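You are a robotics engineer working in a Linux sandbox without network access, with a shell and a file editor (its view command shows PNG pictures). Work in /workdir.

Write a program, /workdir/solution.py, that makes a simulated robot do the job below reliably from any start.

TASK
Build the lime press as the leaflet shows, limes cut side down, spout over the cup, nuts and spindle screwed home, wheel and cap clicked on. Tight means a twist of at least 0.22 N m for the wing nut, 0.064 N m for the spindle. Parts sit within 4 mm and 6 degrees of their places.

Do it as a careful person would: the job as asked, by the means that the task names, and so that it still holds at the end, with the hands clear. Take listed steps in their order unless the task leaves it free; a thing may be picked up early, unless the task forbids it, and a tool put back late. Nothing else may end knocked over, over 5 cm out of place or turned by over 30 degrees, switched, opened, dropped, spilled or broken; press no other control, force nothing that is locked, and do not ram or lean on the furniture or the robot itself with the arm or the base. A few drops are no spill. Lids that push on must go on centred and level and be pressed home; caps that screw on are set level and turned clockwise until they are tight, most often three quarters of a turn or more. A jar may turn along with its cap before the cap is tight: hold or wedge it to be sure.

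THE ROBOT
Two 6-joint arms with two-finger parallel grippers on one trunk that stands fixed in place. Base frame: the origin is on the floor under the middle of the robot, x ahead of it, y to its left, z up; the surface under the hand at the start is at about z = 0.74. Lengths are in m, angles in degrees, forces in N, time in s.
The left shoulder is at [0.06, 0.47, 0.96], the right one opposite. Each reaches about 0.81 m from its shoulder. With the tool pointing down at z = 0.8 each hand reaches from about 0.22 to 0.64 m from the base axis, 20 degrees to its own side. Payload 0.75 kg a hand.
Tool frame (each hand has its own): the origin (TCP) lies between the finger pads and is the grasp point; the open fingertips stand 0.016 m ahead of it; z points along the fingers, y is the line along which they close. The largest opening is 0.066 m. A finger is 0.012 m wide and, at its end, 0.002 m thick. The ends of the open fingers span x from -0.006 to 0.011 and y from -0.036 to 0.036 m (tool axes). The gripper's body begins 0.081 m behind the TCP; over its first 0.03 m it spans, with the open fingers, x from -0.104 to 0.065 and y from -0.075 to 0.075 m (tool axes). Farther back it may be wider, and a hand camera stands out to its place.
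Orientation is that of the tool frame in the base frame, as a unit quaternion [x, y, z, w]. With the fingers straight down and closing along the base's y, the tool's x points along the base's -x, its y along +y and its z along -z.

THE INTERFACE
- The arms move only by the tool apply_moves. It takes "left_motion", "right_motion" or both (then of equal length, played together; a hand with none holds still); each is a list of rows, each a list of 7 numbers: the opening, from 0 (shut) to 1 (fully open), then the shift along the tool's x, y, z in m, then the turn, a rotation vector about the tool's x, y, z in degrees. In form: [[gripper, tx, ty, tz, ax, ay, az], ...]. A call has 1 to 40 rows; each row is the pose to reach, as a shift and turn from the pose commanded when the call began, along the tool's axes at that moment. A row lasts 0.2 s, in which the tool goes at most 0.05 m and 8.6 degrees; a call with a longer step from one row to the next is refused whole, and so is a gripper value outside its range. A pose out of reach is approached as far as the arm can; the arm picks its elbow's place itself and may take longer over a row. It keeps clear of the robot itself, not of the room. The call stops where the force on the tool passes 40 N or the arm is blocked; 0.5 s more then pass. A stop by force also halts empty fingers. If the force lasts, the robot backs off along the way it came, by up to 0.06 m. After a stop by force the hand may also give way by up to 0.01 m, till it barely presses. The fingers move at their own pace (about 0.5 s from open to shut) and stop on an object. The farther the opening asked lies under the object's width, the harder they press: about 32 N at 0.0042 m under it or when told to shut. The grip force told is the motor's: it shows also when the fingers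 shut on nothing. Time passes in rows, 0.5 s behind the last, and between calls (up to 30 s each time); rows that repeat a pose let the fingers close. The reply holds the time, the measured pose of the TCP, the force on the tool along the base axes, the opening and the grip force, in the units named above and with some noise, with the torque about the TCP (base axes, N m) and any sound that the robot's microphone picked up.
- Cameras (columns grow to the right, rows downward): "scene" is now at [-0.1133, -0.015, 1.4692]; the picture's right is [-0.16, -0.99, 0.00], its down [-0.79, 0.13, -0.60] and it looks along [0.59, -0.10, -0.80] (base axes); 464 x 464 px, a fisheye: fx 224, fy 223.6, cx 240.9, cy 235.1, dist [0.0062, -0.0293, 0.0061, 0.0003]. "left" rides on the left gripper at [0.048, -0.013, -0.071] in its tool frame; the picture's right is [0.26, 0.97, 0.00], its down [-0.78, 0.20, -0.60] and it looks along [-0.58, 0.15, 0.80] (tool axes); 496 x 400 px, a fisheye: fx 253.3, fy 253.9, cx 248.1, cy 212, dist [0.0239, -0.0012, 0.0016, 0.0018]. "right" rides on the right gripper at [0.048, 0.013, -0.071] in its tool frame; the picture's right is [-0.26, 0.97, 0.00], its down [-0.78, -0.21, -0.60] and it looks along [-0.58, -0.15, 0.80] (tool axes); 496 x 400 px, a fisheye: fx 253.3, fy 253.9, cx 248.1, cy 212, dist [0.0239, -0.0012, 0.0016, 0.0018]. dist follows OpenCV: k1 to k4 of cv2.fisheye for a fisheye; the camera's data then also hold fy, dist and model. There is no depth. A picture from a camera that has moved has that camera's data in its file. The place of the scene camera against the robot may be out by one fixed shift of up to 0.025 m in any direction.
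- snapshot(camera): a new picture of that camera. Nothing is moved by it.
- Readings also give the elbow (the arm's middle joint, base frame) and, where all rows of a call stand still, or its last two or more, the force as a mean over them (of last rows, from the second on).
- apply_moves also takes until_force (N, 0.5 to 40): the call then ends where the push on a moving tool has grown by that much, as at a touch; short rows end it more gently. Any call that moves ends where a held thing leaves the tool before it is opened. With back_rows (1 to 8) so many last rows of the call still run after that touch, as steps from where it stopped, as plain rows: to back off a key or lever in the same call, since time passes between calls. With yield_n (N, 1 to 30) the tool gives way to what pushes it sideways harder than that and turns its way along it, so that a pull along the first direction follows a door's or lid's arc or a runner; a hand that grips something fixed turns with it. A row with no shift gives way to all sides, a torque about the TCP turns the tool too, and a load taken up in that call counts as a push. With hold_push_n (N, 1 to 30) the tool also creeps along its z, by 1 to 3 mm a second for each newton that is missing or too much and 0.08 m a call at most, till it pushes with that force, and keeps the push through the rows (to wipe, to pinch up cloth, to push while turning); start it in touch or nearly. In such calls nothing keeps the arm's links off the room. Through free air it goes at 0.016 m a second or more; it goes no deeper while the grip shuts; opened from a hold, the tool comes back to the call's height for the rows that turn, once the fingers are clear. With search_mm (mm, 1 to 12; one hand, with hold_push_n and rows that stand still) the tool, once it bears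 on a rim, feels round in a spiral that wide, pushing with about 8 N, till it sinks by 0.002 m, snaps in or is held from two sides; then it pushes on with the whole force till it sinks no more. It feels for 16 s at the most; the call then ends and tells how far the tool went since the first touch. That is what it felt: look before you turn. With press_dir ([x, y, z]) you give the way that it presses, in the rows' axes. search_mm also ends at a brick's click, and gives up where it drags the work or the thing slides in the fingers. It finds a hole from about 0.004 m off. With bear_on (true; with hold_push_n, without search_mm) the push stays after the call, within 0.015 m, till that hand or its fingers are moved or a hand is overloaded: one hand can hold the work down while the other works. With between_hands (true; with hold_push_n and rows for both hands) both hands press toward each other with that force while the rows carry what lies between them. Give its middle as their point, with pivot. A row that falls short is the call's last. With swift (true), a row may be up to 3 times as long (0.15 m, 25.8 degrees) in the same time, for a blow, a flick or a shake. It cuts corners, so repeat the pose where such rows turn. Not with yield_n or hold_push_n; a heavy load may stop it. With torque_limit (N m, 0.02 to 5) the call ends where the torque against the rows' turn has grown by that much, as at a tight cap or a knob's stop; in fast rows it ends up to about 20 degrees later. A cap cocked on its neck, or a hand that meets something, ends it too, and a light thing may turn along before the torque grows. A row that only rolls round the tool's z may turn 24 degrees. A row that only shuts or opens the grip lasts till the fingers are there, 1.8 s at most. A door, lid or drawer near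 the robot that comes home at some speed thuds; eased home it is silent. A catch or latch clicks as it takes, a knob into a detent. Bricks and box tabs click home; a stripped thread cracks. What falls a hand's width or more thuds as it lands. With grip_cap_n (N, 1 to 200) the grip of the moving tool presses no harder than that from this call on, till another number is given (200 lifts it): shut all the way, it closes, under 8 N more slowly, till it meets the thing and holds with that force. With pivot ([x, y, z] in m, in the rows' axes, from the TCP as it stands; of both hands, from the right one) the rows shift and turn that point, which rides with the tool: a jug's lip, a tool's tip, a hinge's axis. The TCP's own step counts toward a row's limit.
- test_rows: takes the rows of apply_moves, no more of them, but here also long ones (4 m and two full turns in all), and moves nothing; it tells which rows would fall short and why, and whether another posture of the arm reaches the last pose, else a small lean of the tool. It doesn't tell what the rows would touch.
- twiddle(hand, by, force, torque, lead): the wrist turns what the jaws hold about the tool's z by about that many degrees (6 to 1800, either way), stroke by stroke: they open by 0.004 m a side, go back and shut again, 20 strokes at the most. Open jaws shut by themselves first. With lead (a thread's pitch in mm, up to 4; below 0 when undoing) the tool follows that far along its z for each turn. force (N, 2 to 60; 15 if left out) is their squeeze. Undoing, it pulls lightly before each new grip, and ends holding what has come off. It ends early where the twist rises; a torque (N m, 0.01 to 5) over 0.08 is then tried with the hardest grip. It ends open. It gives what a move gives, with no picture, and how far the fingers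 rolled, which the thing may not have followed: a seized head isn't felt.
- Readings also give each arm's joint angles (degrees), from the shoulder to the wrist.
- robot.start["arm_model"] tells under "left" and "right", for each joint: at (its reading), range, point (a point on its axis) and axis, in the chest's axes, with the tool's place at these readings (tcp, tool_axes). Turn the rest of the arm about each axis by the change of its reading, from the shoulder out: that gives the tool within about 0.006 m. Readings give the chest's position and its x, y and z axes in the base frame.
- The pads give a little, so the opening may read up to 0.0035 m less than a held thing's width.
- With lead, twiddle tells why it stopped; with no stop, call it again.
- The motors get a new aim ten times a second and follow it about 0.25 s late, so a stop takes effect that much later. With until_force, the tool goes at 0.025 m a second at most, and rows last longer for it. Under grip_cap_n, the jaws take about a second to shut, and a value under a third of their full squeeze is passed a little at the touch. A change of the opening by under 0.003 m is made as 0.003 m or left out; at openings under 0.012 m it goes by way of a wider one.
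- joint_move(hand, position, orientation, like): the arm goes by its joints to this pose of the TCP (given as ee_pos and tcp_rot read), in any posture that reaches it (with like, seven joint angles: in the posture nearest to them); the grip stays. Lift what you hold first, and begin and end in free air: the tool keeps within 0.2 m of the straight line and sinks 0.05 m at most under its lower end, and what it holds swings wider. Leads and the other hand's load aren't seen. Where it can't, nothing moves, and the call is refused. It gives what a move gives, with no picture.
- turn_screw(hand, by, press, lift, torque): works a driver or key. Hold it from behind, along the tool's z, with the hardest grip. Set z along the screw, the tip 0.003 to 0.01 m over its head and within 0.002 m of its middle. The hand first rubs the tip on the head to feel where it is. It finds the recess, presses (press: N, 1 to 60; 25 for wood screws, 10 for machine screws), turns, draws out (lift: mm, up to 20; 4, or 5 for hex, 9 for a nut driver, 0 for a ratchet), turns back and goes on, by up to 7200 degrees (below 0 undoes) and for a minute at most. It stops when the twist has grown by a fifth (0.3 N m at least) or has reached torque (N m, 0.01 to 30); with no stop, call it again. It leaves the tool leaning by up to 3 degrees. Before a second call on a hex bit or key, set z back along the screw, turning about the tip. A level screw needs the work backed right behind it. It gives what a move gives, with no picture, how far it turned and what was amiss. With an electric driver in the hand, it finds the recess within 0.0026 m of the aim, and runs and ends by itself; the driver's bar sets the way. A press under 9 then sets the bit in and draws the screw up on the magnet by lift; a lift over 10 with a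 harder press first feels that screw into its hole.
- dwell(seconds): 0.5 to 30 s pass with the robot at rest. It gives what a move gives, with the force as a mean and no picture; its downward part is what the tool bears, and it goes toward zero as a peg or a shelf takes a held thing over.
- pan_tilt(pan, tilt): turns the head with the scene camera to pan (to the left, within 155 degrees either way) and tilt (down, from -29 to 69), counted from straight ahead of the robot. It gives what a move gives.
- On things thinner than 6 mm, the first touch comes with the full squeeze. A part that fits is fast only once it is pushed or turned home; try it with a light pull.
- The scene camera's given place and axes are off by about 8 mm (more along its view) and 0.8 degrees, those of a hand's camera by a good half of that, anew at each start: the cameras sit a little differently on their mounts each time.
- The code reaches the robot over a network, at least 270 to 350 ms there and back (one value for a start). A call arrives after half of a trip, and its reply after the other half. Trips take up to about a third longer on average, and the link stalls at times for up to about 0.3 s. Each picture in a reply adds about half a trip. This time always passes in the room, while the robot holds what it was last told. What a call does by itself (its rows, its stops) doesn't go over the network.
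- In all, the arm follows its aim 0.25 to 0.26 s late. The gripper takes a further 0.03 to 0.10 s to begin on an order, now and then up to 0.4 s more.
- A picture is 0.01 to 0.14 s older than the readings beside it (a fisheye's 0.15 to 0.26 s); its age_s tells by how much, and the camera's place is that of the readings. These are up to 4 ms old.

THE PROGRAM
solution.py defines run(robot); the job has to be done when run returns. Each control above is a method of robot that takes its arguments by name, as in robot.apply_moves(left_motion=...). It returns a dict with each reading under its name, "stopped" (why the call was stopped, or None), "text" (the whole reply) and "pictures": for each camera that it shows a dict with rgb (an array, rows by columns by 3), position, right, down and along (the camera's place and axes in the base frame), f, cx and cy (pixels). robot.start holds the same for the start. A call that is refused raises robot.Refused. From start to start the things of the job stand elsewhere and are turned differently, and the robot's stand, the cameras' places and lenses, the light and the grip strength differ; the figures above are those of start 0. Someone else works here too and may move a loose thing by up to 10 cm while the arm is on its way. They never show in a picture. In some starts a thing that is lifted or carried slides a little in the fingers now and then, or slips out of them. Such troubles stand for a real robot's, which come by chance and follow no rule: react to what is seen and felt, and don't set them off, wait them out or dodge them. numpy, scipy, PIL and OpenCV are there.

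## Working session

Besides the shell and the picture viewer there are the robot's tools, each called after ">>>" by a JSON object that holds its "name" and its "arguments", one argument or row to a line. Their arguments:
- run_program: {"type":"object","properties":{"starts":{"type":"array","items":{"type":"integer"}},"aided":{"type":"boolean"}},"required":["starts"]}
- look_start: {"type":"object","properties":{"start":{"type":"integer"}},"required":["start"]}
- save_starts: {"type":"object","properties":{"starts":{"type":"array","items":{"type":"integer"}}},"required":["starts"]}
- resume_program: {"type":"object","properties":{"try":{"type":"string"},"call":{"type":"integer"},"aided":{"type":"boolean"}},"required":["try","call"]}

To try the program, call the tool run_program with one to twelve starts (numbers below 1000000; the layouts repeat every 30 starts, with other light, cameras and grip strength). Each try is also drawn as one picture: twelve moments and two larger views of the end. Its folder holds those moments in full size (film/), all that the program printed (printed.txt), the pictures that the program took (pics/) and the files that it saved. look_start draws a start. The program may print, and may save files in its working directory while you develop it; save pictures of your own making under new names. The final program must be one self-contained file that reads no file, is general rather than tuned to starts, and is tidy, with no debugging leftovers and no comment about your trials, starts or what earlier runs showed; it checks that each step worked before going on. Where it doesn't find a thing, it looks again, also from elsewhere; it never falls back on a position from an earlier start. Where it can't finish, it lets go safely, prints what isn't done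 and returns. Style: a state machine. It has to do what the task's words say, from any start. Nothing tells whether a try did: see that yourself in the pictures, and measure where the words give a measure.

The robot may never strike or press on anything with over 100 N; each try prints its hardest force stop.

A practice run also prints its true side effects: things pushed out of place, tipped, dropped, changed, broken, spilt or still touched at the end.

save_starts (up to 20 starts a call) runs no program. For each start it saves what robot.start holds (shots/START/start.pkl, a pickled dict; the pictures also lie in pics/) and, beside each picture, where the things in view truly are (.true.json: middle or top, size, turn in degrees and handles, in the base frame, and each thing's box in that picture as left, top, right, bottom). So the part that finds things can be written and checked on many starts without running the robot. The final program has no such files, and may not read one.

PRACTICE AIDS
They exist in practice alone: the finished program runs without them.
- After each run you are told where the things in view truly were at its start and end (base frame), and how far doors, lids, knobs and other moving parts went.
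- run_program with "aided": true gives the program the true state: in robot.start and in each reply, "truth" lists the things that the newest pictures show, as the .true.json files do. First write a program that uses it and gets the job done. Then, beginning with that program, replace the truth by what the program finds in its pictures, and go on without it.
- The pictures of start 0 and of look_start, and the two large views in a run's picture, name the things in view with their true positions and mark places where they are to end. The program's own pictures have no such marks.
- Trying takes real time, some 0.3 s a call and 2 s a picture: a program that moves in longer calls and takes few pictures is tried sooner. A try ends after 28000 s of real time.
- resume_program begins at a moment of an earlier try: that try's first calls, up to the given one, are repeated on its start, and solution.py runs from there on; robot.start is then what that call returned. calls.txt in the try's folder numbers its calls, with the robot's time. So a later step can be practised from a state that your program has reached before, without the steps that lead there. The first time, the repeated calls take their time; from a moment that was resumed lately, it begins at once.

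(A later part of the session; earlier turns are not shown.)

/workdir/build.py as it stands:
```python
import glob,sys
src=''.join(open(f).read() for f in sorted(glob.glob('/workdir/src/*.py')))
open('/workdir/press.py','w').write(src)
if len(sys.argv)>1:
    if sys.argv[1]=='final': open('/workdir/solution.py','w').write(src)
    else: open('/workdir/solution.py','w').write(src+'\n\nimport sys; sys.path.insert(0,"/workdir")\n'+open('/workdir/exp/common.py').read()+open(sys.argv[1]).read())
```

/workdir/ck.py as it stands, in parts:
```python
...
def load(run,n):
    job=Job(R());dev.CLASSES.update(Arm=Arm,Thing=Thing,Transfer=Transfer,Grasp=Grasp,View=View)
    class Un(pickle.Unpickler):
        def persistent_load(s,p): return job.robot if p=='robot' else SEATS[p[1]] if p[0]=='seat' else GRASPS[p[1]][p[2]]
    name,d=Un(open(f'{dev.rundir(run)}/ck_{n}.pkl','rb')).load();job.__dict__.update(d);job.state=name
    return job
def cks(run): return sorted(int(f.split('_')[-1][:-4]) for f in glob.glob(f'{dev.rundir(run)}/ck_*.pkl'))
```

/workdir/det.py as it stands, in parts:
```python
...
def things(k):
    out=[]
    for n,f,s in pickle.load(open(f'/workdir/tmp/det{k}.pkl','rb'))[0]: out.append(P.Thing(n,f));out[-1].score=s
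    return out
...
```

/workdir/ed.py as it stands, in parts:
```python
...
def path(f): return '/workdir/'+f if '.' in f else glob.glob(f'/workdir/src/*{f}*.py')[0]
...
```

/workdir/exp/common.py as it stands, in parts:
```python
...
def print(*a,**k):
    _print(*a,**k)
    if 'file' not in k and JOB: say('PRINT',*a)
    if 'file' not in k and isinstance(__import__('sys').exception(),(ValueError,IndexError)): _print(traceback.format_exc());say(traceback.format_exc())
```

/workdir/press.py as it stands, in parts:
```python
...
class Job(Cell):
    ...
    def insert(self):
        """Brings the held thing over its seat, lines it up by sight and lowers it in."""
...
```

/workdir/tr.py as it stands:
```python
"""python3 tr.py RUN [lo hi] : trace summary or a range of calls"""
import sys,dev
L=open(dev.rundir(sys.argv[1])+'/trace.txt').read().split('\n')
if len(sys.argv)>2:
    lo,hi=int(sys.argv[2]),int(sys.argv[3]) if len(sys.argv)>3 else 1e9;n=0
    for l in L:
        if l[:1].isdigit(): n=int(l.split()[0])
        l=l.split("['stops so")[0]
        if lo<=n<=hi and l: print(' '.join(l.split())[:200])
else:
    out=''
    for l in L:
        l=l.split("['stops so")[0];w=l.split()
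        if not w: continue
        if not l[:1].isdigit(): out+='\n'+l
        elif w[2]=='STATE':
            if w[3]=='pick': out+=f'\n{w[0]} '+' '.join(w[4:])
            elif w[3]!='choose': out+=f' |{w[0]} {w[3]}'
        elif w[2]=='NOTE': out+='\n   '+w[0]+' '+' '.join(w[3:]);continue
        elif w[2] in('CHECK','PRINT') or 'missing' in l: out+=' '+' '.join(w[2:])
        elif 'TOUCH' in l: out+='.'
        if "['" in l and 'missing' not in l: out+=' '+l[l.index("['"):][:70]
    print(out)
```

```bash
cd /workdir && cat src/40_fit* src/50_find* src/16_parts*
```

```text
# ---------------------------------------------------------------- fitting shapes to pictures

def hidden_by(things, eye, points):
    hidden = np.zeros(len(points), bool)
    for thing in things:
        back = inverse(thing.frame)
        hidden |= thing.kind.hides(carry(back, eye), carry(back, points))
    return hidden


def seen_edges(shape, frame, view, blockers=(), most=260):
    """Where a placed shape's edges show: their points, pixels and normals in the picture."""
    eye = carry(inverse(frame), view.eye)
    local, steps = shape.outline(eye)
    points = carry(frame, local)
    pixels = view.pixels(points)
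    along = view.pixels(carry(frame, local + 0.1 * steps)) - pixels
    run = np.cumsum(10 * length(along) * view.shows(pixels))
    kept = np.diff(np.floor(run / max(1.5, run.max(initial=0) / most / 1.3)), prepend=0) > 0
    kept[kept] = ~shape.hides(eye, local[kept])
    kept[kept] = ~hidden_by([*blockers, *view.load], view.eye, points[kept])
    return points[kept], pixels[kept], unit(along[kept])[:, ::-1] * [-1, 1]


class Probe:
    """The edges that views should show of a placed shape, and how they shift with a small move of it."""

    def __init__(self, shape, frame, views, blockers, most=260):
        self.frame, self.pivot, self.scans, slopes = frame, carry(frame, shape.middle), [], [np.zeros((0, 6))]
        for view in views:
            points, pixels, normals = seen_edges(shape, frame, view, blockers, most)
            if len(points):
                shift = ((view.pixels(points + 1e-4 * np.eye(3)[:, None]) - pixels) * normals).sum(-1).T / 1e-4
                slopes.append(np.hstack([shift, np.cross(points - self.pivot, shift)]))
                self.scans.append((view, pixels, normals))
        self.slope = np.concatenate(slopes)

    def strength(self, offsets):
        return np.concatenate([view.edge_strength(pixels, normals, offsets) for view, pixels, normals in self.scans])

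    def moved(self, step):
        return pose(self.pivot) @ twist(step) @ pose(-self.pivot) @ self.frame

    def best_move(self, spread, tries=1200):
        """Of many random moves within a spread (6 x n), the one that puts the most edges on edges, and its merit."""
        draws = np.random.default_rng(0).uniform(-1, 1, (spread.shape[1], tries))
        draws[:, 0] = 0
        shifts = (self.slope @ spread).astype(np.float32) @ draws.astype(np.float32)
        reach = float(np.clip(np.percentile(np.abs(shifts[:, :50]).max(1), 90), 2, 60))
        strength = self.strength(np.linspace(-reach, reach, 2 * int(reach) + 21)).astype(np.float32)
        count = strength.shape[1]
        strength = cv2.GaussianBlur(strength, (0, 1), count / 30) - cv2.GaussianBlur(strength, (0, 1), count / 8)
        index = np.clip((shifts / reach + 1) * (count - 1) / 2 + 0.5, 0, count - 1).astype(np.int32)
        merit = np.take_along_axis(strength, index, 1).sum(0) / (len(index) + 15)
        return spread @ draws[:, merit.argmax()], merit.max()

    def refined(self, spread, gone):
        """The move onto the nearest edges and their agreement with it; gone is the move made so far."""
        offsets = np.arange(-3, 3.01, 0.2)
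        strength = self.strength(offsets)
        peaks = np.where((strength >= np.roll(strength, 1, 1)) & (strength > np.roll(strength, -1, 1)), strength, 0)
        peaks[:, [0, -1]] = 0
        slope, x = self.slope @ spread, np.zeros(spread.shape[1])
        made = np.linalg.lstsq(spread, gone, rcond=None)[0]
        for window in (1.5, 1.2, 1.0, 0.8, 0.7, 0.7):
            votes = peaks * np.exp(-0.5 * ((offsets - (slope @ x)[:, None]) / window) ** 2)
            weighted = slope.T * votes.max(1) ** 2
            doubt = 2 + 0.08 * (votes.max(1) ** 2).sum()
            x = np.linalg.solve(weighted @ slope + doubt * np.eye(len(x)),
                                weighted @ offsets[votes.argmax(1)] - doubt * made)
        return spread @ x, votes.max(1)

    def weakest(self, agreement):
        """What the agreement would add up to if all edges did as badly as those of the worst direction."""
        total, directions = 0, turn(Z, np.arange(0, 180, 15) * DEG)[:, :2, 0].T
        for _, _, normals in self.scans:
            weights, own, agreement = (normals @ directions) ** 4, agreement[:len(normals)], agreement[len(normals):]
            total += len(own) * (own @ weights / (weights.sum(0) + 1e-9)).min()
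        return total


def freedom(shift, lift, tilt, spin):
    """How far a thing may be from where it is thought: sideways and up in mm, tilted and spun in degrees."""
    return np.diag([shift * MM, shift * MM, lift * MM, tilt * DEG, tilt * DEG, spin * DEG])


def fit_pose(shape, frame, views, spread, blockers=(), search=(1, 0.4, 0.15)):
    """Moves a placed shape, within a spread, onto the views' edges; gives its frame and a score from 0 to 1.
    A small steel part has no telling colour, so its edges have to agree all round."""
    gone = np.zeros(6)
    for share in (*search, None, None):
        probe = Probe(shape, frame, views, blockers, 260 if share is None else 120)
        if len(probe.slope) < 12:
            return frame, 0.0
        if share is None:
            step, agreement = probe.refined(spread, gone)
        else:
            step, _ = probe.best_move(spread * share)
        frame, gone = probe.moved(step), gone + step
    most = 1.5 * probe.weakest(agreement) if shape.small and shape.colour == "steel" else np.inf
    return frame, min(agreement.sum(), most) / (len(agreement) + 15)


# ---------------------------------------------------------------- finding things

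CELL = 1.5 * MM
WORK_AREA = np.array([[0.13, -0.68], [0.85, 0.76]])
SURE, DOUBTFUL = 0.28, 0.2
SEARCH_ORDER = [("base",), ("leaflet", "rack", "board"),
                ("pan", "ring", "plate", "sieve", "crossbar", "lime", "wheel", "strainer", "cup", "cap", "sleeve"),
                ("washer", "spindle", "nut")]


def free_sight(view, tall):
    """From 0 to 1, how far each pixel is from the fingers and from the given tall things."""
    mask = view.clear_mask.copy()
    for thing in tall:
        cover = np.zeros_like(mask)
        columns, rows = np.clip(view.pixels(thing.points), 0, np.array(mask.shape[::-1]) - 1).astype(int).T
        cover[rows, columns] = 1
        cover = cv2.dilate(cover, np.ones((9, 9), np.uint8))
        mask[cv2.erode(cover, np.ones((5, 5), np.uint8)) > 0] = 0
    return np.minimum(cv2.distanceTransform(mask, cv2.DIST_L2, 3) / 10, 1) ** 2 + 1e-5 * view.clear_mask


class Chart:
    """The table as seen from above, put together from views, sharp at one height."""

    def __init__(self, views, area, tall, level):
        self.low, self.level = area[0], level
        xs, ys = (np.arange(low, high, CELL) for low, high in area.T)
        grid = np.stack(np.broadcast_arrays(xs[:, None], ys, TABLE + level), -1)
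        coarse = cv2.resize(grid, None, fx=0.25, fy=0.25)
        total, most = np.full((*grid.shape[:2], 4), 1e-20, np.float32), 0
        for view in views:
            sight = view.eye - coarse
            weight = unit(sight)[..., 2] ** 10 / (length(sight) / 0.3) ** 6
            fine = cv2.resize(np.dstack([view.pixels(coarse), weight]).astype(np.float32), grid.shape[1::-1])
            most = most + fine[..., 2] * view.sample(view.clear_mask * 255, fine[..., :2])
            weight = fine[..., 2] * view.sample(free_sight(view, tall).astype(np.float32), fine[..., :2])
            total += view.sample(cv2.cvtColor(view.rgb, cv2.COLOR_RGB2RGBA), fine[..., :2]) * weight[..., None]
        image = total[..., :3] / total[..., 3:] * 255
        self.tints, self.green = tints(image, 61), image[..., 1].astype(np.uint8)
        xx, xy, yy = cv2.split(edge_tensor(image))
        strength = np.hypot(xx - yy, 2 * xy) ** 0.5 + 1e-9
        self.edges = np.dstack([yy - xx, 2 * xy]) / (strength * (strength + 0.03))[..., None]
        blind = cv2.dilate((total[..., 3] < 1e-3 * most).astype(np.uint8), np.ones((3, 3), np.uint8)) > 0
        self.edges[blind] = 0
        clutter = cv2.GaussianBlur(length(self.edges), (0, 0), 3) - length(cv2.GaussianBlur(self.edges, (0, 0), 3))
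        self.tints["steel"] = (0.3 * self.tints["steel"] * ~blind + 100 * above(clutter, 0.22, 0.3)).astype(np.uint8)

    def stencil(self, kind, axes, cell):
        """What edges and colour to expect of a thing with these axes, around its middle."""
        frame = kind.resting(axes, np.zeros(2), 0)
        eye = carry(inverse(frame), 20 * Z)
        points, steps = kind.outline(eye)
        heights = np.abs(carry(frame, points)[:, 2] - self.level)
        kept = heights < heights.min() + 12 * MM
        kept[kept] = ~kind.hides(eye, points[kept])
        points, steps = carry(frame, points[kept]), steps[kept] @ axes.T
        body = carry(frame, kind.points)
        half = int(np.abs(body[:, :2]).max() / cell) + 5
        stencil = np.zeros((2 * half + 1, 2 * half + 1, 3), np.float32)
        doubled, share = 2 * bearing(steps), length(steps[:, :2]) / length(steps[:, :2]).sum()
        np.add.at(stencil, tuple(np.round(points[:, :2] / cell).astype(int).T + half),
                  np.column_stack([-np.cos(doubled), -np.sin(doubled), 0 * share]) * share[:, None])
        inside = np.zeros(stencil.shape[:2], np.uint8)
        inside[tuple(np.round(body[:, :2] / cell).astype(int).T + half)] = 1
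        inside = cv2.morphologyEx(inside, cv2.MORPH_CLOSE, np.ones((3, 3), np.uint8))
        border = cv2.dilate(inside, np.ones((7, 7), np.uint8)) - inside
        stencil[..., 2] = 0.5 * (inside / inside.sum() - 0.8 * border / border.sum())
        return stencil

    def guesses(self, kind, rest):
        """Frames where the chart looks like a thing lying in one way, with their scores, the best first."""
        shrink = 3 if kind.radius > 0.12 else 2 if kind.radius > 0.04 else 1
        cell = CELL * shrink
        layers = np.dstack([self.edges, self.tints[kind.colour] / np.float32(100)])
        layers = cv2.GaussianBlur(layers, (0, 0), 0.8 * shrink)[::shrink, ::shrink].copy()
        sweep = kind.sweep if rest[2, 2] > 0.99 else 2 * np.pi
        yaws = np.linspace(-sweep / 2, sweep / 2, int(sweep * kind.radius / cell / 3) + 1, endpoint=False)
        best, best_yaw = np.full(layers.shape[:2], -1, np.float32), np.zeros(layers.shape[:2])
        for yaw in yaws:
            stencil = self.stencil(kind, turn(Z, yaw) @ rest, cell)
            padded = cv2.copyMakeBorder(layers, *[len(stencil) // 2] * 4, cv2.BORDER_CONSTANT)
            score = cv2.matchTemplate(padded, stencil, cv2.TM_CCORR)
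            best_yaw[score > best] = yaw
            best = np.maximum(best, score)
        peaks = np.argwhere((best == cv2.dilate(best, np.ones((11, 11), np.uint8))) & (best > 0.08))
        return [(best[i, j], kind.resting(turn(Z, best_yaw[i, j]) @ rest, self.low + np.array([i, j]) * cell))
                for i, j in peaks]


def best_views(views, thing, others, count=4):
    """The views that show a thing best: near, and with little of it hidden."""
    points = thing.points[::len(thing.kind.points) // 40 + 1]
    worth = np.array([view.shows(view.pixels(points)).mean() / length(view.eye - thing.middle) ** 2 for view in views])
    for index in np.argsort(-worth)[:2 * count]:
        worth[index] *= 1 - hidden_by(others, views[index].eye, points).mean()
        worth[index] *= 1e3
    return [views[index] for index in np.argsort(-worth)[:count] if worth[index] > 0.1 * worth.max()]


def colour_agreement(thing, views, others):
    """The share of a thing's visible surface that has its colour."""
    stride = len(thing.kind.points) // 150 + 1
    points, normals = thing.points[::stride], thing.kind.normals[::stride] @ thing.frame[:3, :3].T
    found = [0.0]
    for view in views:
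        seen = points[((unit(view.eye - points) * normals).sum(1) > 0.3) & view.shows(view.pixels(points))]
        seen = seen[~hidden_by([thing, *others], view.eye, seen)]
        if len(seen):
            found += list(view.sample(view.tints[thing.kind.colour], view.pixels(seen)[None])[0])
    return np.mean(found) / 100


def overlaps(thing, other):
    """Whether a thing's middle lies where another thing is."""
    if other.name in ("rack", "board") and thing.kind.small:
        return False
    if thing.name == "leaflet":
        return thing.middle[0] < other.middle[0] and other.name == "base"
    gap = length((other.points - thing.middle)[:, :2]).min()
    half_width = np.ptp(other.kind.corners, axis=0)[:2].min() / 2
    return gap < 6 * MM or length(thing.middle[:2] - other.middle[:2]) < min(0.8 * half_width, 0.05)


def aim_spout(pan, views):
    """Turns a fitted pan about its axis to where the pictures show its spout."""
    spout, frames = Shape(*SPOUT), [pan.frame @ pose(axes=turn(Z, yaw * DEG)) for yaw in range(0, 360, 3)]
    probes = [Probe(spout, frame, views, (), 80) for frame in frames]
    scores = [probe.strength(np.arange(-1.5, 2)).max(1).sum() / (len(probe.slope) + 30) if probe.scans else 0
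              for probe in probes]
    pan.frame = frames[np.argmax(scores)]


def judge(thing, views, others, spread=None):
    """Fits a thing to the views that show it best and tells how well its edges and colour agree."""
    near = [other for other in others if other is not thing
            and (other.name == "base" or length(other.middle - thing.middle) < 0.2)]
    good = best_views(views, thing, near)
    if spread is None:
        spread = freedom(6, 8, 14, 14) if thing.kind.small else freedom(8, 2, 1, 4)
    thing.frame, score = fit_pose(thing.kind, thing.frame, good, spread, near)
    return score * min(1.0, (0.3 if thing.kind.small else 0.7) + 4 * colour_agreement(thing, good, near))


def explore(thing, views, others):
    """Tries a small thing in every way that it may lie at its place, keeps the best and gives its score."""
    near = [other for other in others if other is not thing and length(other.middle - thing.middle) < 0.15]
    good, kind, options = best_views(views, thing, near, 3), thing.kind, []
    for rest in kind.rests:
        sweep = kind.sweep if rest[2, 2] > 0.99 else 2 * np.pi
        for yaw in np.arange(0, sweep + DEG, 20 * DEG):
            frame = kind.resting(turn(Z, yaw) @ rest, thing.middle, support_under(thing, others))
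            probe = Probe(kind, frame, good, near, 70)
            if len(probe.slope) > 12:
                step, merit = probe.best_move(freedom(0.45 * kind.radius / MM, 5, 10, 11), 3000)
                options.append((merit, Thing(thing.name, probe.moved(step))))
    rivals = [thing] + [option for _, option in sorted(options, key=lambda pair: -pair[0])[:4]]
    scores = [judge(rival, views, [other for other in others if other is not thing]) for rival in rivals]
    thing.frame = rivals[np.argmax(scores)].frame
    return max(scores)


def sightings(name, count, views, known, chart_at):
    """Fitted things of a kind beside the known ones, with their scores."""
    kind, found = KINDS[name], []
    for rest in kind.rests:
        levels = [kind.level] if rest[2, 2] > 0.99 else [8 * MM, 18 * MM]
        guesses, tried = [guess for level in levels for guess in chart_at(level).guesses(kind, rest)], []
        for _, frame in sorted(guesses, key=lambda guess: -guess[0]):
            thing = Thing(name, frame)
            if any(length(thing.middle - spot) < 9 * MM for spot in tried) or any(overlaps(thing, o) for o in known):
                continue
            tried.append(thing.middle)
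            thing.frame = shifted(frame, Z * (support_under(thing, known) - TABLE))
            thing.score = judge(thing, views, known)
            found.append(thing)
            if len(tried) >= count + (2 if kind.radius > 0.1 else 5):
                break
    found.sort(key=lambda thing: -thing.score)
    if len(kind.rests) > 1:
        for thing in found[:count + 5]:
            sure = [other for other in found if other.score > SURE]
            if len(assign([name] * count, sure, known)) < count and not any(overlaps(thing, other) for other in sure):
                thing.score = explore(thing, views, known)
    return found


def assign(names, seen, known):
    """Shares the spots where something is seen out among the names, so that the scores add up highest."""
    spots = []
    for thing in sorted(seen, key=lambda thing: -thing.score):
        rivals = [spot[thing.name] for spot in spots if thing.name in spot]
        if thing.score > DOUBTFUL and not any(overlaps(thing, other) for other in known + rivals):
            spot = next((spot for spot in spots if length(thing.middle[:2] - spot["middle"])
                         < 0.6 * min(thing.kind.radius, spot["radius"])), None)
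            if spot is None:
                spots.append(spot := {"middle": thing.middle[:2], "radius": thing.kind.radius})
            spot.setdefault(thing.name, thing)
    table = np.array([[spot[name].score if name in spot else 0 for spot in spots] for name in names])
    rows, columns = linear_sum_assignment(table.reshape(len(names), len(spots)), maximize=True)
    return [spots[column][names[row]] for row, column in zip(rows, columns) if table[row, column] > 0]


def find(names, views, known, area):
    """The things, one for each of the names if it is seen, that the views show beside the known ones."""
    found = []
    for group in SEARCH_ORDER:
        there = known + found
        tall = [thing for thing in there if thing.name not in ("rack", "board")]
        chart_at = lru_cache(3)(partial(Chart, views, area, tall))
        seen = [thing for name in group if name in names
                for thing in sightings(name, names.count(name), views, there, chart_at)]
        for thing in assign([name for name in names if name in group], seen, there):
            if thing.name == "pan":
                aim_spout(thing, best_views(views, thing, there))
                judge(thing, views, there)
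            found.append(thing)
    return found


def support_under(thing, known):
    """The height of the table, or of the fixture, under a thing's middle."""
    heights = [TABLE]
    for other in known:
        if other.name in ("rack", "board") and thing.kind.small:
            points = other.points
            heights += list(np.minimum(points[length((points - thing.middle)[:, :2]) < 4 * MM, 2], TABLE + 16 * MM))
    return max(heights)


def table_edge(views):
    """The x of the table's front edge, where the bright wood begins."""
    chart = Chart(views, np.array([[0.1, -0.3], [0.4, 0.4]]), [], 0)
    tone = np.log(chart.green + 20.0)
    bright = np.median(tone[-30:], 0)
    rise = np.median((tone[8:] - tone[:-8]) * (tone[8:] > bright - 0.3), 1)
    return 0.1 + CELL * (np.convolve(rise, np.ones(5), "same").argmax() + 4)


# ---------------------------------------------------------------- the parts, in mm, each as it stands when built in

POST_SPAN, CUP_AHEAD = 93.8, 111.5
WING = [(8.0, 1.5), (17.9, 8.2), (19.6, 16.9), (15.7, 23.0), (11.1, 21.0), (8.0, 12.0)]
FLAT = np.array([[0, 0, 1.0], [1, 0, 0], [0, 1, 0]])

BASE_OUTLINE = [(-65.6, -112.4), (35, -112.4), (149.6, -39.4), (149.6, 39.4), (35, 112.4), (-65.6, 112.4)]
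DOME = [(22.4 * abs(np.cos(a)) ** 0.92, 25.6 * np.sin(a) ** 0.92) for a in np.linspace(0, np.pi / 2, 12)]
SPOUT = [block((75, 103), ys, zs) for ys, zs in (((-13.7, 13.7), (7, 10)), ((-13.7, -11.6), (10, 23)),
                                                 ((11.6, 13.7), (10, 23)))]
STUDS = [lathe([(2.4, 10), (2.4, 15.5), (0, 15.5)], turn(Z, yaw * DEG) @ (63.3, 0, 0)) for yaw in range(30, 360, 60)]


class Kind(Shape):
    """A kind of thing: its colour, the height of its plainest outline, the sweep of turns in which it looks
    different when upright, and the tilts at which it may also lie, as it comes or after a fall."""

    def __init__(self, colour, level, sweep, *lofts, rests=(), falls=(), spacing=2.5):
        super().__init__(*lofts, spacing=spacing * MM)
        self.colour, self.level, self.sweep, self.small = colour, level * MM, sweep * DEG, self.radius < 0.05
        self.rests, self.falls = ([turn(Y, tilt * DEG) for tilt in tilts] for tilts in ((0, *rests), falls))

    def reckon_with_falls(self):
        self.rests, self.falls = self.rests + self.falls, []

    def resting(self, axes, place, support=TABLE):
        """The frame with these axes that lies on a level support, its middle over a place."""
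        middle = axes @ self.middle
        return pose((*(place[:2] - middle[:2]), support - (self.corners @ axes[2]).min()), axes)


KINDS = {
    "base": Kind("green", 16, 360, slab(rounded(BASE_OUTLINE, 25), 5, 12.3),
                 lathe([(0, 15), (46.8, 15), (46.8, 72), (41, 72), (41, 66), (0, 66)]),
                 tube(24.5, 29, 15, 19, (CUP_AHEAD, 0, 0)), block((0, 5), (0, 5), (0, 5)),
                 *[lathe([(0, 15), (8.65, 15), (8.65, 112), (3.75, 112), (3.75, 195), (0, 195)], (0, y, 0))
                   for y in (-POST_SPAN, POST_SPAN)], spacing=3),
    "leaflet": Kind("paper", 8, 70, slab([(0, 0), (195, 0), (135, 265), (1, 4)], -210, 210, turn(X, np.pi / 2)),
                    spacing=5),
    "rack": Kind("wood", 8, 360, block((-55, 55), (-140, 140), (0, 8)), tube(7.5, 15.5, 8, 40, (24, 110, 0)),
                 *[lathe([(0, 8), (3.2, 8), (3.2, 22), (0, 22)], (25, y, 0)) for y in (0, 50)],
                 *[block((-46, -6), (y - 4, y + 4), (8, 16)) for y in (-18, -60)], spacing=3),
    "board": Kind("white", 8, 180, block((-38, 38), (-95, 95), (0, 8)), spacing=3),
    "pan": Kind("steel", 28, 0, lathe([(0, 0), (40, 0), (40, 7), (75.8, 7), (75.8, 9.8), (0, 9.8)]),
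                open_tube(73.1, 75.8, 9.8, 28, 9.1), *SPOUT, *STUDS, spacing=3),
    "ring": Kind("steel", 50, 0, tube(55.8, 59.2, 0, 50), spacing=3),
    "plate": Kind("green", 4, 0, lathe([(0, 0), (53.6, 0), (53.6, 5.5), (15.7, 5.8), (11.8, 12), (11.3, 39), (0, 39)])),
    "sieve": Kind("brass", 4, 0, lathe([(0, 0), (53.8, 0), (53.8, 3.5), (5.5, 3.5), (5.5, 24), (0, 24)])),
    "crossbar": Kind("green", 16, 180, block((-15, 15), (-110, 110), (0, 16)), tube(7.6, 14.1, 16, 19.7),
                     *[tube(4.69, 4.7, 16, 16.01, (0, y, 0)) for y in (-POST_SPAN, POST_SPAN)]),
    "lime": Kind("lime", 8, 0, lathe([(0, 0), *DOME]), spacing=2),
    "wheel": Kind("black", 16, 0, tube(20.9, 27.9, 1, 14.5), tube(5.4, 11, 0, 16), spacing=2),
    "strainer": Kind("black", 28, 0, lathe([(15, 0), (16, 0), (21, 11), (27.5, 11), (27.5, 23), (26, 23),
                                            (26, 12.3), (20.2, 12.3), (15, 0)]), spacing=2),
    "cup": Kind("steel", 40, 0, lathe([(0, 0), (22.8, 0), (25.8, 40), (24.8, 40), (21.8, 1.5), (0, 1.5)]),
                falls=[86, 180], spacing=2),
    "cap": Kind("red", 16, 0, lathe([(5.2, 0), (9, 0), (9, 13.5), (5, 18), (0, 18)]), falls=[90, 180], spacing=1),
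    "sleeve": Kind("brass", 50, 0, tube(4.4, 8.9, 0, 50), rests=[90], spacing=1.5),
    "washer": Kind("steel", 16, 0, tube(4.4, 10.6, 0, 3), spacing=1),
    "spindle": Kind("steel", 16, 0, lathe([(0, 0), (3.6, 0), (6.9, 3.7), (6.9, 46), (13.8, 46), (13.8, 61.4),
                                           (4.8, 61.4), (4.8, 88), (0, 88)]), rests=[85], spacing=1.5),
    "nut": Kind("steel", 16, 180, tube(4.3, 8.45, 0, 11.3), slab(WING, -1.7, 1.7, FLAT),
                slab(WING, -1.7, 1.7, turn(Z, np.pi) @ FLAT), rests=[90], spacing=1),
}
COUNTS = {"lime": 3, "sleeve": 2, "washer": 2, "nut": 2}
FIXTURES = ("leaflet", "rack", "board")


@dataclass(eq=False)
class Thing:
    name: str
    frame: np.ndarray
    score: float = 0.0
    seat: object = None

    @property
    def kind(self):
        return KINDS[self.name]

    @property
    def middle(self):
        return carry(self.frame, self.kind.middle)

    @property
    def points(self):
        return carry(self.frame, self.kind.points)
```

```bash
cd /workdir && python3 tr.py 042.40 | cut -c1-220 | head -90; cat ck.py off.py | head -60
```

```text
 |0 survey |38 locate [('spindle', np.float64(0.32))] missing [] |42 drag
59 left cup seat w50 lean0. |68 insert. |80 check CHECK cup [-0.1 -0.4 0.3] [-0.3 -0.9 0. ] True
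84 left strainer seat w55 lean10. |93 insert.. |104 check CHECK strainer [ 0.7 0.1 -0.4] [-0.1 -1.7 0. ] True
112 left pan seat w3 lean0. |121 insert.. |132 check CHECK pan [ 0.3 0.2 -1.4] [ 0.3 -0.2 -0.9] True
136 left ring seat w4 lean0. |147 insert.. |160 check CHECK ring [ 0.4 -0.7 0.1] [ 0. -0.3 0. ] True
164 left sieve seat w11 lean0. |173 insert.. |185 check CHECK sieve [ 0.6 -0.6 -0.7] [-0.5 -0.1 0. ] True |189 check CHECK pan [ 0.2 -0.2 -1.3] [ 0.2 -0.1 -0.8] True
193 left lime seat w44 lean25. |202 insert.. |213 check CHECK lime [-0.9 1.2 -0.3] [-0.5 0.2 0. ] True
217 right lime stage w44 lean0. |227 put_down.
234 left lime seat w44 lean25. |246 insert.. |257 check CHECK lime [ 0.2 -0.7 0.2] [-0.4 -0.3 0. ] True
261 right lime stage w44 lean0. |271 put_down.
278 left lime seat w44 lean25. |288 insert.. |300 check CHECK lime [0.4 0.8 0.7] [-0.1 0.4 0. ] True
304 left plate seat w23 lean0. |314 insert.. |325 check CHECK plate [0.8 0.1 1.4] [-0.6 0.4 0. ] True |329 check CHECK pan [-0.9 -1. -1.1] [-1. 1. -0.3] True |333 centre |337 nudge. |348 centre
352 right sleeve stage w18 lean0. |362 put_down.
369 left sleeve seat w18 lean0. |379 insert.. |390 check CHECK sleeve [-0.1 -0.2 -0. ] [-0.3 0.2 0. ] True
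394 right sleeve stage w18 lean0. |404 put_down.
411 left sleeve seat w18 lean10. |421 insert.. |436 check CHECK sleeve [-0. -0.3 -0.1] [-0.2 0. -0. ] True
440 right crossbar stage w30 lean0. |450 put_down.
457 left crossbar seat w30 lean0. |467 insert.. |479 check CHECK crossbar [-2.8 -1. 5.8] [ 5.5 -1.4 -1.2] False
483 left crossbar seat w30 lean0. |492 insert.. |507 check CHECK crossbar [-2.3 -0.5 8. ] [ 3.7 -2.4 -0.9] False
511 left crossbar seat w30 lean0. |520 insert.. |531 check CHECK crossbar [-2.2 1.2 11.5] [ 0.6 -0.1 -0.5] False
535 left crossbar seat w30 lean0. |544 insert.. |557 check CHECK crossbar [-2.7 0.4 6.8] [ 4.4 -2.6 -1.2] False
561 left crossbar seat w30 lean0. |570 insert.. |581 check CHECK crossbar [-0.8 0.4 -2.3] [ 0. -0.5 -0.1] True
585 right washer stage w21 lean0. |595 put_down.
602 left washer seat w21 lean10. |613 insert.. |624 check CHECK washer [-0.1 0.1 -0.1] [-0.3 0.2 0. ] True
628 right washer stage w21 lean0. |638 put_down.
645 left washer seat w21 lean10. |655 insert.. |667 check CHECK washer [-0.1 -0.6 -0.2] [-0.2 -0. -0. ] True PRINT choose: the nut can't be brought to its place as it seems to lie |671 recover |672 search |677 locate [('
"""load a checkpoint into a robot-less Job:  from ck import *; job=load('036',1074)"""
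import pickle,dev,press as P,numpy as np,glob
from press import *
np.set_printoptions(precision=3,suppress=True,linewidth=200)
class R:
    Refused=Exception
    start=pickle.load(open('/workdir/shots/0/start.pkl','rb'))
def load(run,n):
    job=Job(R());dev.CLASSES.update(Arm=Arm,Thing=Thing,Transfer=Transfer,Grasp=Grasp,View=View)
    class Un(pickle.Unpickler):
        def persistent_load(s,p): return job.robot if p=='robot' else SEATS[p[1]] if p[0]=='seat' else GRASPS[p[1]][p[2]]
    name,d=Un(open(f'{dev.rundir(run)}/ck_{n}.pkl','rb')).load();job.__dict__.update(d);job.state=name
    return job
def cks(run): return sorted(int(f.split('_')[-1][:-4]) for f in glob.glob(f'{dev.rundir(run)}/ck_*.pkl'))
"""offline replay helpers"""
import sys,pickle,glob,json,cv2,numpy as np
sys.path.insert(0,'/workdir')
import press as P
from dev import readlog,rundir,snaps
np.set_printoptions(precision=3,suppress=True,linewidth=170)
class Fake:
    def __init__(s,run):
        s.dir=rundir(run);s.log=readlog(s.dir);s.start=s.log[0][3]
        for c,p in s.start['pictures'].items(): p['rgb']=cv2.imread(f'{s.dir}/pics/000_{c}.png')[...,::-1]
def load(run,arms=None,lo=0,hi=1e9):
    f=None if arms else Fake(run)
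    arms=arms or [P.Arm(f,'left'),P.Arm(f,'right')];views=[]
    for s in snaps(run):
        if not lo<=s['n']<=hi: continue
        pic=dict(s['c']);pic['rgb']=cv2.imread(s['file'])[...,::-1]
        if s['cam']=='scene': v=P.View(pic)
        else:
            a=arms[s['cam']=='right'];a.take_reading(s['r']);v=P.View(pic,a)
        v.n=s['n'];views.append(v)
    return arms,views
def truth(start):
    out=[]
    for t in json.load(open(f'/workdir/shots/{start%30}/pics/000_scene.true.json')) if 0 else []: pass
    return out
import os
def calibrated(run,extra=None,hi=40):
    """arms and views of a survey run, calibration cached"""
    arms,views=load(run,hi=hi);f=f'/workdir/tmp/cal_{os.path.basename(rundir(run))}.pkl'
    if not os.path.exists(f):
        P.calibrate(arms,views);pickle.dump(([(a.offset,a.sag,a.mount) for a in arms],[v.frame for v in views]),open(f,'wb'))
    c,fr=pickle.load(open(f,'rb'))
    for a,(o,s,m) in zip(arms,c): a.offset,a.sag,a.mount=o,s,m
    for v,k in zip(views,fr): v.locate();v.frame=k
    return arms,views
def rect(v,o,ex,ey,w,h,s):
    """picture laid on the plane through o (centre), ex to the right, ey up; w,h in mm; s px/mm"""
    gx=(np.arange(int(w*s))+.5)/s-w/2;gy=h/2-(np.arange(int(h*s))+.5)/s
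    pts=np.array(o)+(gx[None,:,None]*np.array(ex)+gy[:,None,None]*np.array(ey))*1e-3
    return cv2.remap(np.ascontiguousarray(v.rgb[...,::-1]),v.pixels(pts).astype(np.float32),None,cv2.INTER_CUBIC)
def tile(ims,cols,out='/workdir/tmp/a.png'):
    H=max(i.shape[0] for i in ims);W=max(i.shape[1] for i in ims)
    ims=[np.pad(i,((0,H-i.shape[0]+2),(0,W-i.shape[1]+2),(0,0))) for i in ims];cols=min(cols,len(ims))
    while len(ims)%cols: ims.append(ims[0]*0)
    cv2.imwrite(out,np.vstack([np.hstack(ims[i:i+cols]) for i in range(0,len(ims),cols)]))
def label(im,t): cv2.putText(im,str(t),(4,16),0,0.5,(0,0,255),1,cv2.LINE_AA);return im
```

```bash
cd /workdir && python3 build.py >/dev/null && cat > /tmp/t7.py <<'E'
import sys; sys.path.insert(0,'/workdir')
from ck import *
print(cks('042.40')[:12])
for n in (38,42,59,671):
    try: job=load('042.40',n)
    except Exception as e: print(n,e); continue
    print(n,job.state)
    for t in job.things:
        if t.name in('nut','rack','base','leaflet','spindle'): print('  ',t.name,t.middle*1e3,t.frame[:3,2],t.frame[:3,1],round(t.score,2))
E
python3 /tmp/t7.py; python3 -c "
import det
for t in det.things(10):
    print(t)
" 2>&1 | cut -c1-200 | head -40
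```

```text
[38, 42, 59, 68, 80, 84, 93, 104, 108, 112, 121, 132]
38 locate
42 drag
   base [479.55  145.391 837.549] [-0.004 -0.003  1.   ] [-0.083 -0.997 -0.003] 0.54
   leaflet [660.908  93.391 872.554] [0.    0.003 1.   ] [ 0.069  0.998 -0.003] 0.4
   rack [ 540.767 -135.431  759.722] [0.001 0.001 1.   ] [-0.025  1.    -0.001] 0.38
   spindle [ 459.406 -272.944  753.414] [-0.988 -0.126  0.087] [ 0.126 -0.992  0.   ] 0.32
   nut [278.268  24.854 748.764] [ 0.151  0.989 -0.   ] [-0.989  0.151  0.   ] 0.37
   nut [594.641  -2.168 757.761] [ 0.966 -0.259 -0.   ] [ 0.259  0.966 -0.   ] 0.38
59 pick
   base [447.632 193.213 837.73 ] [-0.005 -0.001  1.   ] [-0.509 -0.861 -0.003] 0.54
   leaflet [660.908  93.391 872.554] [0.    0.003 1.   ] [ 0.069  0.998 -0.003] 0.4
   rack [ 540.767 -135.431  759.722] [0.001 0.001 1.   ] [-0.025  1.    -0.001] 0.38
   spindle [ 459.406 -272.944  753.414] [-0.988 -0.126  0.087] [ 0.126 -0.992 -0.   ] 0.32
   nut [278.268  24.854 748.764] [0.151 0.989 0.   ] [-0.989  0.151 -0.   ] 0.37
   nut [594.641  -2.168 757.761] [ 0.966 -0.259  0.   ] [0.259 0.966 0.   ] 0.38
671 recover
   base [447.143 192.345 838.389] [-0.003 -0.003  1.   ] [-0.511 -0.86  -0.004] 0.54
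   leaflet [660.908  93.391 872.554] [0.    0.003 1.   ] [ 0.069  0.998 -0.003] 0.4
   rack [ 540.767 -135.431  759.722] [0.001 0.001 1.   ] [-0.025  1.    -0.001] 0.38
   spindle [ 459.406 -272.944  753.414] [-0.988 -0.126  0.087] [ 0.126 -0.992 -0.   ] 0.32
   nut [278.268  24.854 748.764] [0.151 0.989 0.   ] [-0.989  0.151 -0.   ] 0.37
Thing(name='base', frame=array([[-0.997, -0.082, -0.006,  0.481],
       [ 0.082, -0.997, -0.004,  0.146],
       [-0.006, -0.004,  1.   ,  0.74 ],
       [ 0.   ,  0.   ,  0.   ,  1.   ]]), score=0.5426169866836219, seat=None)
Thing(name='leaflet', frame=array([[ 0.998,  0.066,  0.01 ,  0.661],
       [-0.066,  0.998, -0.002,  0.093],
       [-0.01 ,  0.002,  1.   ,  0.74 ],
       [ 0.   ,  0.   ,  0.   ,  1.   ]]), score=0.38894170318909693, seat=None)
Thing(name='rack', frame=array([[ 1.   , -0.023,  0.001,  0.541],
       [ 0.023,  1.   ,  0.002, -0.136],
       [-0.001, -0.002,  1.   ,  0.74 ],
       [ 0.   ,  0.   ,  0.   ,  1.   ]]), score=0.4140412277947352, seat=None)
Thing(name='board', frame=array([[ 1.   , -0.003,  0.02 ,  0.303],
       [ 0.003,  1.   ,  0.001, -0.185],
       [-0.02 , -0.   ,  1.   ,  0.737],
       [ 0.   ,  0.   ,  0.   ,  1.   ]]), score=0.5132961065970711, seat=None)
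Thing(name='pan', frame=array([[-1.   ,  0.011, -0.002,  0.55 ],
       [-0.011, -1.   ,  0.004,  0.391],
       [-0.002,  0.004,  1.   ,  0.741],
       [ 0.   ,  0.   ,  0.   ,  1.   ]]), score=0.39966308355813435, seat=None)
Thing(name='ring', frame=array([[ 1.   ,  0.003, -0.007,  0.522],
       [-0.003,  1.   , -0.009,  0.553],
       [ 0.007,  0.009,  1.   ,  0.742],
       [ 0.   ,  0.   ,  0.   ,  1.   ]]), score=0.517551086089928, seat=None)
Thing(name='plate', frame=array([[ 1.   ,  0.014, -0.019,  0.363],
       [-0.015,  1.   , -0.003,  0.405],
       [ 0.019,  0.003,  1.   ,  0.741],
       [ 0.   ,  0.   ,  0.   ,  1.   ]]), score=0.5972883251563733, seat=None)
Thing(name='sieve', frame=array([[ 1.   , -0.01 , -0.01 ,  0.31 ],
       [ 0.009,  0.999, -0.032,  0.57 ],
       [ 0.01 ,  0.032,  0.999,  0.741],
       [ 0.   ,  0.   ,  0.   ,  1.   ]]), score=0.5866543039595555, seat=None)
Thing(name='crossbar', frame=array([[ 1.   , -0.003, -0.01 ,  0.41 ],
       [ 0.003,  1.   ,  0.001, -0.125],
       [ 0.01 , -0.001,  1.   ,  0.74 ],
       [ 0.   ,  0.   ,  0.   ,  1.   ]]), score=0.6721334279781312, seat=None)
Thing(name='lime', frame=array([[ 0.993,  0.107,  0.041,  0.546],
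       [-0.108,  0.994,  0.024, -0.343],
       [-0.038, -0.028,  0.999,  0.739],
       [ 0.   ,  0.   ,  0.   ,  1.   ]]), score=0.6908194047073651, seat=None)
```

```bash
cd /workdir && python3 tr.py 042.40 467 511 | cut -c1-200
```

```text
467 1086s/1059 l 4 [329.3 -8.8 782.7] err [-1.8 -1.2 8.4] [ 0.6 -0.3 -0.1] F [ 1.7 -4.2 -8.5] op29.6
467 1086s/1059 STATE insert left crossbar seat w30 lean0
468 1092s/1063 l 20 [419.2 204.9 983.7] err [ 1.2 -0.6 4.7] [ 0.2 0. -0.2] F [10.2 -6.8 -1.8] op29.6
469 1092s/1064 fit HELD crossbar [469] 0.59 [-0. 0.2 -0.4] [0. 0.2 0.1] 0.1s
469 1092s/1064 fit base [469] 0.46 [ 0.6 0.8 -0.7] [-0. 0. -0.1] 0.1s
470 1095s/1066 l 6 [445.8 189.7 965.1] err [-0.3 0.5 2.7] [ 0. -0.1 -0.1] F [-2.3 1.2 -1.3] op29.6
471 1095s/1067 fit HELD crossbar [471] 0.61 [-0. 0.2 -0.4] [0.1 0.2 0. ] 0.1s
471 1095s/1068 fit base [469, 471] 0.52 [ 0. 0.1 -0.1] [-0. 0. 0.] 0.1s
472 1097s/1069 l 1 [445.8 189.7 961.7] err [-0. -0.5 2.1] [ 0.3 0.1 -0.1] F [10. -6.9 -1.8] op29.6
473 1098s/1069 l 1 [445.8 189.7 958.7] err [-0.5 -0.4 -0.8] [ 0.3 -0.1 -0.1] F [ 7.6 -6.7 -1.7] op29.6
474 1100s/1070 l 1 [445.8 189.7 958.7] err [-0. 0.3 -0.9] [ 0. 0. -0.1] F [ 8.1 -6.1 -1.3] op29.6
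475 1102s/1072 l 5 TOUCH [445.8 189.7 950.2] err [0.2 0.6 1. ] [ 0.1 -0. -0.1] F [ 1.3 -0.8 0.5] op29.6
476 1102s/1073 fit HELD crossbar [476] 0.62 [-0. 0.2 -0.4] [0.1 0.3 0. ] 0.1s
477 1105s/1076 l 6 TOUCH [446. 189.8 922.2] err [ 0.5 0.8 -15.1] [-1. -0.1 -0.1] F [-4.4 2.2 21.1] op29.6
478 1107s/1078 l open 37.0 -> 36.6 sq0 moved [ 0. -0.2 13.5]
479 1109s/1078 l 6 [447. 189.8 981.9] err [ 0.2 -0. -0.7] [-0.3 -0.1 0.4] F [ 1.8 -1.6 -4.2] op36.6
479 1109s/1078 STATE check left crossbar seat w30 lean0
480 1111s/1079 l open 66.0 -> 65.9 sq0 moved [ 0.8 0.2 -0.6]
482 1114s/1081 l 5 [421.8 205.9 988.3] err [ 0.6 0.1 -1.2] [-0.3 0.1 -0.1] F [ 9.1 -6.1 1.3] op65.9
483 1114s/1082 fit base [481, 483] 0.48 [ 0.2 -0.3 0.2] [-0. -0. -0.1] 0.2s
483 1114s/1082 fit crossbar [481, 483] 0.32 [ 1.9 3.2 -5.7] [ 1.4 -5.5 1.1] 0.2s
483 1114s/1082 CHECK crossbar [-2.8 -1. 5.8] [ 5.5 -1.4 -1.2] False
483 1114s/1082 STATE choose
483 1114s/1083 STATE pick left crossbar seat w30 lean0
484 1118s/1084 l 3 [424. 205.8 970.5] err [-0.9 0.1 0.4] [-0.1 -0.3 0.1] F [-0.4 0.1 2.6] op65.9
485 1118s/1085 fit crossbar [485] 0.52 [-6.8 2.4 -0.9] [-11.1 -0.8 -0.7] 0.1s
486 1121s/1088 l 4 [449.4 181.8 955.5] err [-1.3 0.2 -0.4] [-0.3 0. -0.3] F [ 0.9 -0.5 3.5] op43.7
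487 1121s/1089 fit crossbar [485, 487] 0.44 [ 3.6 -3.3 -6.2] [ 5.9 0.8 -0.3] 0.3s
488 1123s/1090 l 3 [446.2 188.1 958.5] err [ 0.3 0.4 -1. ] [ 0.2 -0.1 -0. ] F [ 8.3 -6.6 0.4] op43.7
489 1125s/1091 l 5 [446.2 188.1 939.8] err [ 0.7 0.4 -1. ] [-0.1 0. -0.1] F [ 1.1 -1.5 2.3] op43.7
490 1127s/1091 l 3 TOUCH [446.2 188.1 935.8] err [ 0.7 0.3 -0.3] [-0.1 -0. 0. ] F [ 0. -0.6 2.9] op43.7
491 1129s/1093 l open 0.0 -> 30.0 sq27 moved [-0.1 -1.5 1.1]
492 1130s/1094 l 4 [445.6 189.2 964.7] err [-0.5 -1.8 4.4] [0.5 0. 0.1] F [ 1. -1.4 -7.8] op29.6
492 1130s/1094 STATE insert left crossbar seat w30 lean0
493 1133s/1096 l 5 [420.3 205.8 984.3] err [-0.4 -0.1 1.8] [ 0.2 -0.1 0.2] F [ 9.2 -6.4 -3.2] op29.6
494 1133s/1097 fit HELD crossbar [494] 0.61 [ 1.5 0.4 -2.8] [ 1.8 0.3 -0.1] 0.1s
494 1133s/1097 fit base [494] 0.44 [-0.3 0.2 -0.1] [-0. -0. 0.1] 0.1s
495 1136s/1099 l 7 [444.8 189.2 962.5] err [ 0.7 -0.6 1.7] [ 0.3 -0. 0. ] F [ 0.6 -0.7 0.5] op29.6
496 1136s/1100 fit HELD crossbar [496] 0.62 [ 1.5 0.3 -2.8] [ 2.1 0.3 -0.2] 0.1s
496 1136s/1100 fit base [494, 496] 0.49 [ 0.1 -0.2 0. ] [0. 0. 0.] 0.1s
497 1138s/1101 l 1 [444.8 189.3 959. ] err [ 0.6 -0.8 3.5] [ 0.4 0. -0.1] F [10.6 -6.6 -3. ] op29.6
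498 1140s/1102 l 1 [444.8 189.3 956. ] err [ 0.5 -0.4 0.5] [ 0.3 -0. -0.1] F [ 8.7 -6.5 -2.9] op29.6
499 1141s/1103 l 1 [444.8 189.3 956. ] err [ 0.6 -0.5 1.8] [ 0.2 -0. -0.1] F [ 7.7 -5.2 -2.9] op29.6
500 1142s/1104 l 1 [444.8 189.3 956. ] err [-0. -0.7 1.1] [ 0.1 0.2 -0.1] F [ 5.8 -4.1 -4.9] op29.6
501 1144s/1105 l 1 [444.8 189.3 956. ] err [-0.1 -0.6 0.6] [ 0.1 0.2 -0.1] F [ 5.9 -4. -4.5] op29.6
502 1145s/1105 l 1 [444.8 189.3 956. ] err [ 0. 0.3 -1.1] [-0.1 -0.2 -0.1] F [-4.4 3. -4.3] op29.6
503 1147s/1107 l 5 TOUCH [444.8 189.3 947.5] err [ 0.1 0.4 -0.2] [-0.1 0. 0.1] F [ 0.2 -1.2 0. ] op29.6
504 1147s/1108 fit HELD crossbar [504] 0.62 [ 1.5 0.3 -2.9] [ 2. 0.3 -0.1] 0.1s
505 1150s/1111 l 6 TOUCH [445. 189.3 919.5] err [ 0.4 1.6 -15.2] [-1.3 0.1 -0.1] F [-4.9 4.3 20.5] op29.6
506 1152s/1112 l open 37.0 -> 36.6 sq0 moved [-0.8 -0.7 13.2]
507 1154s/1113 l 6 [445.8 188.5 979.6] err [-0.5 0.5 -3.2] [-0.6 -0. 0.4] F [ 0.9 -0.4 -4.7] op36.6
507 1154s/1113 STATE check left crossbar seat w30 lean0
508 1156s/1114 l open 66.0 -> 65.9 sq0 moved [ 0.1 0.1 -2. ]
510 1159s/1116 l 5 [420.3 203.7 989.8] err [ 0.5 2.2 -2.3] [-0.4 0. -0.2] F [ 7.9 -6.1 0.8] op65.9
511 1159s/1117 fit base [509, 511] 0.50 [0.1 0.1 0.1] [ 0. -0. 0.] 0.2s
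511 1159s/1117 fit crossbar [509, 511] 0.37 [ 1.1 3.2 -7.8] [ 2.4 -3.7 0.6] 0.2s
511 1159s/1117 CHECK crossbar [-2.3 -0.5 8. ] [ 3.7 -2.4 -0.9] False
511 1159s/1117 STATE choose
511 1159s/1118 STATE pick left crossbar seat w30 lean0
```

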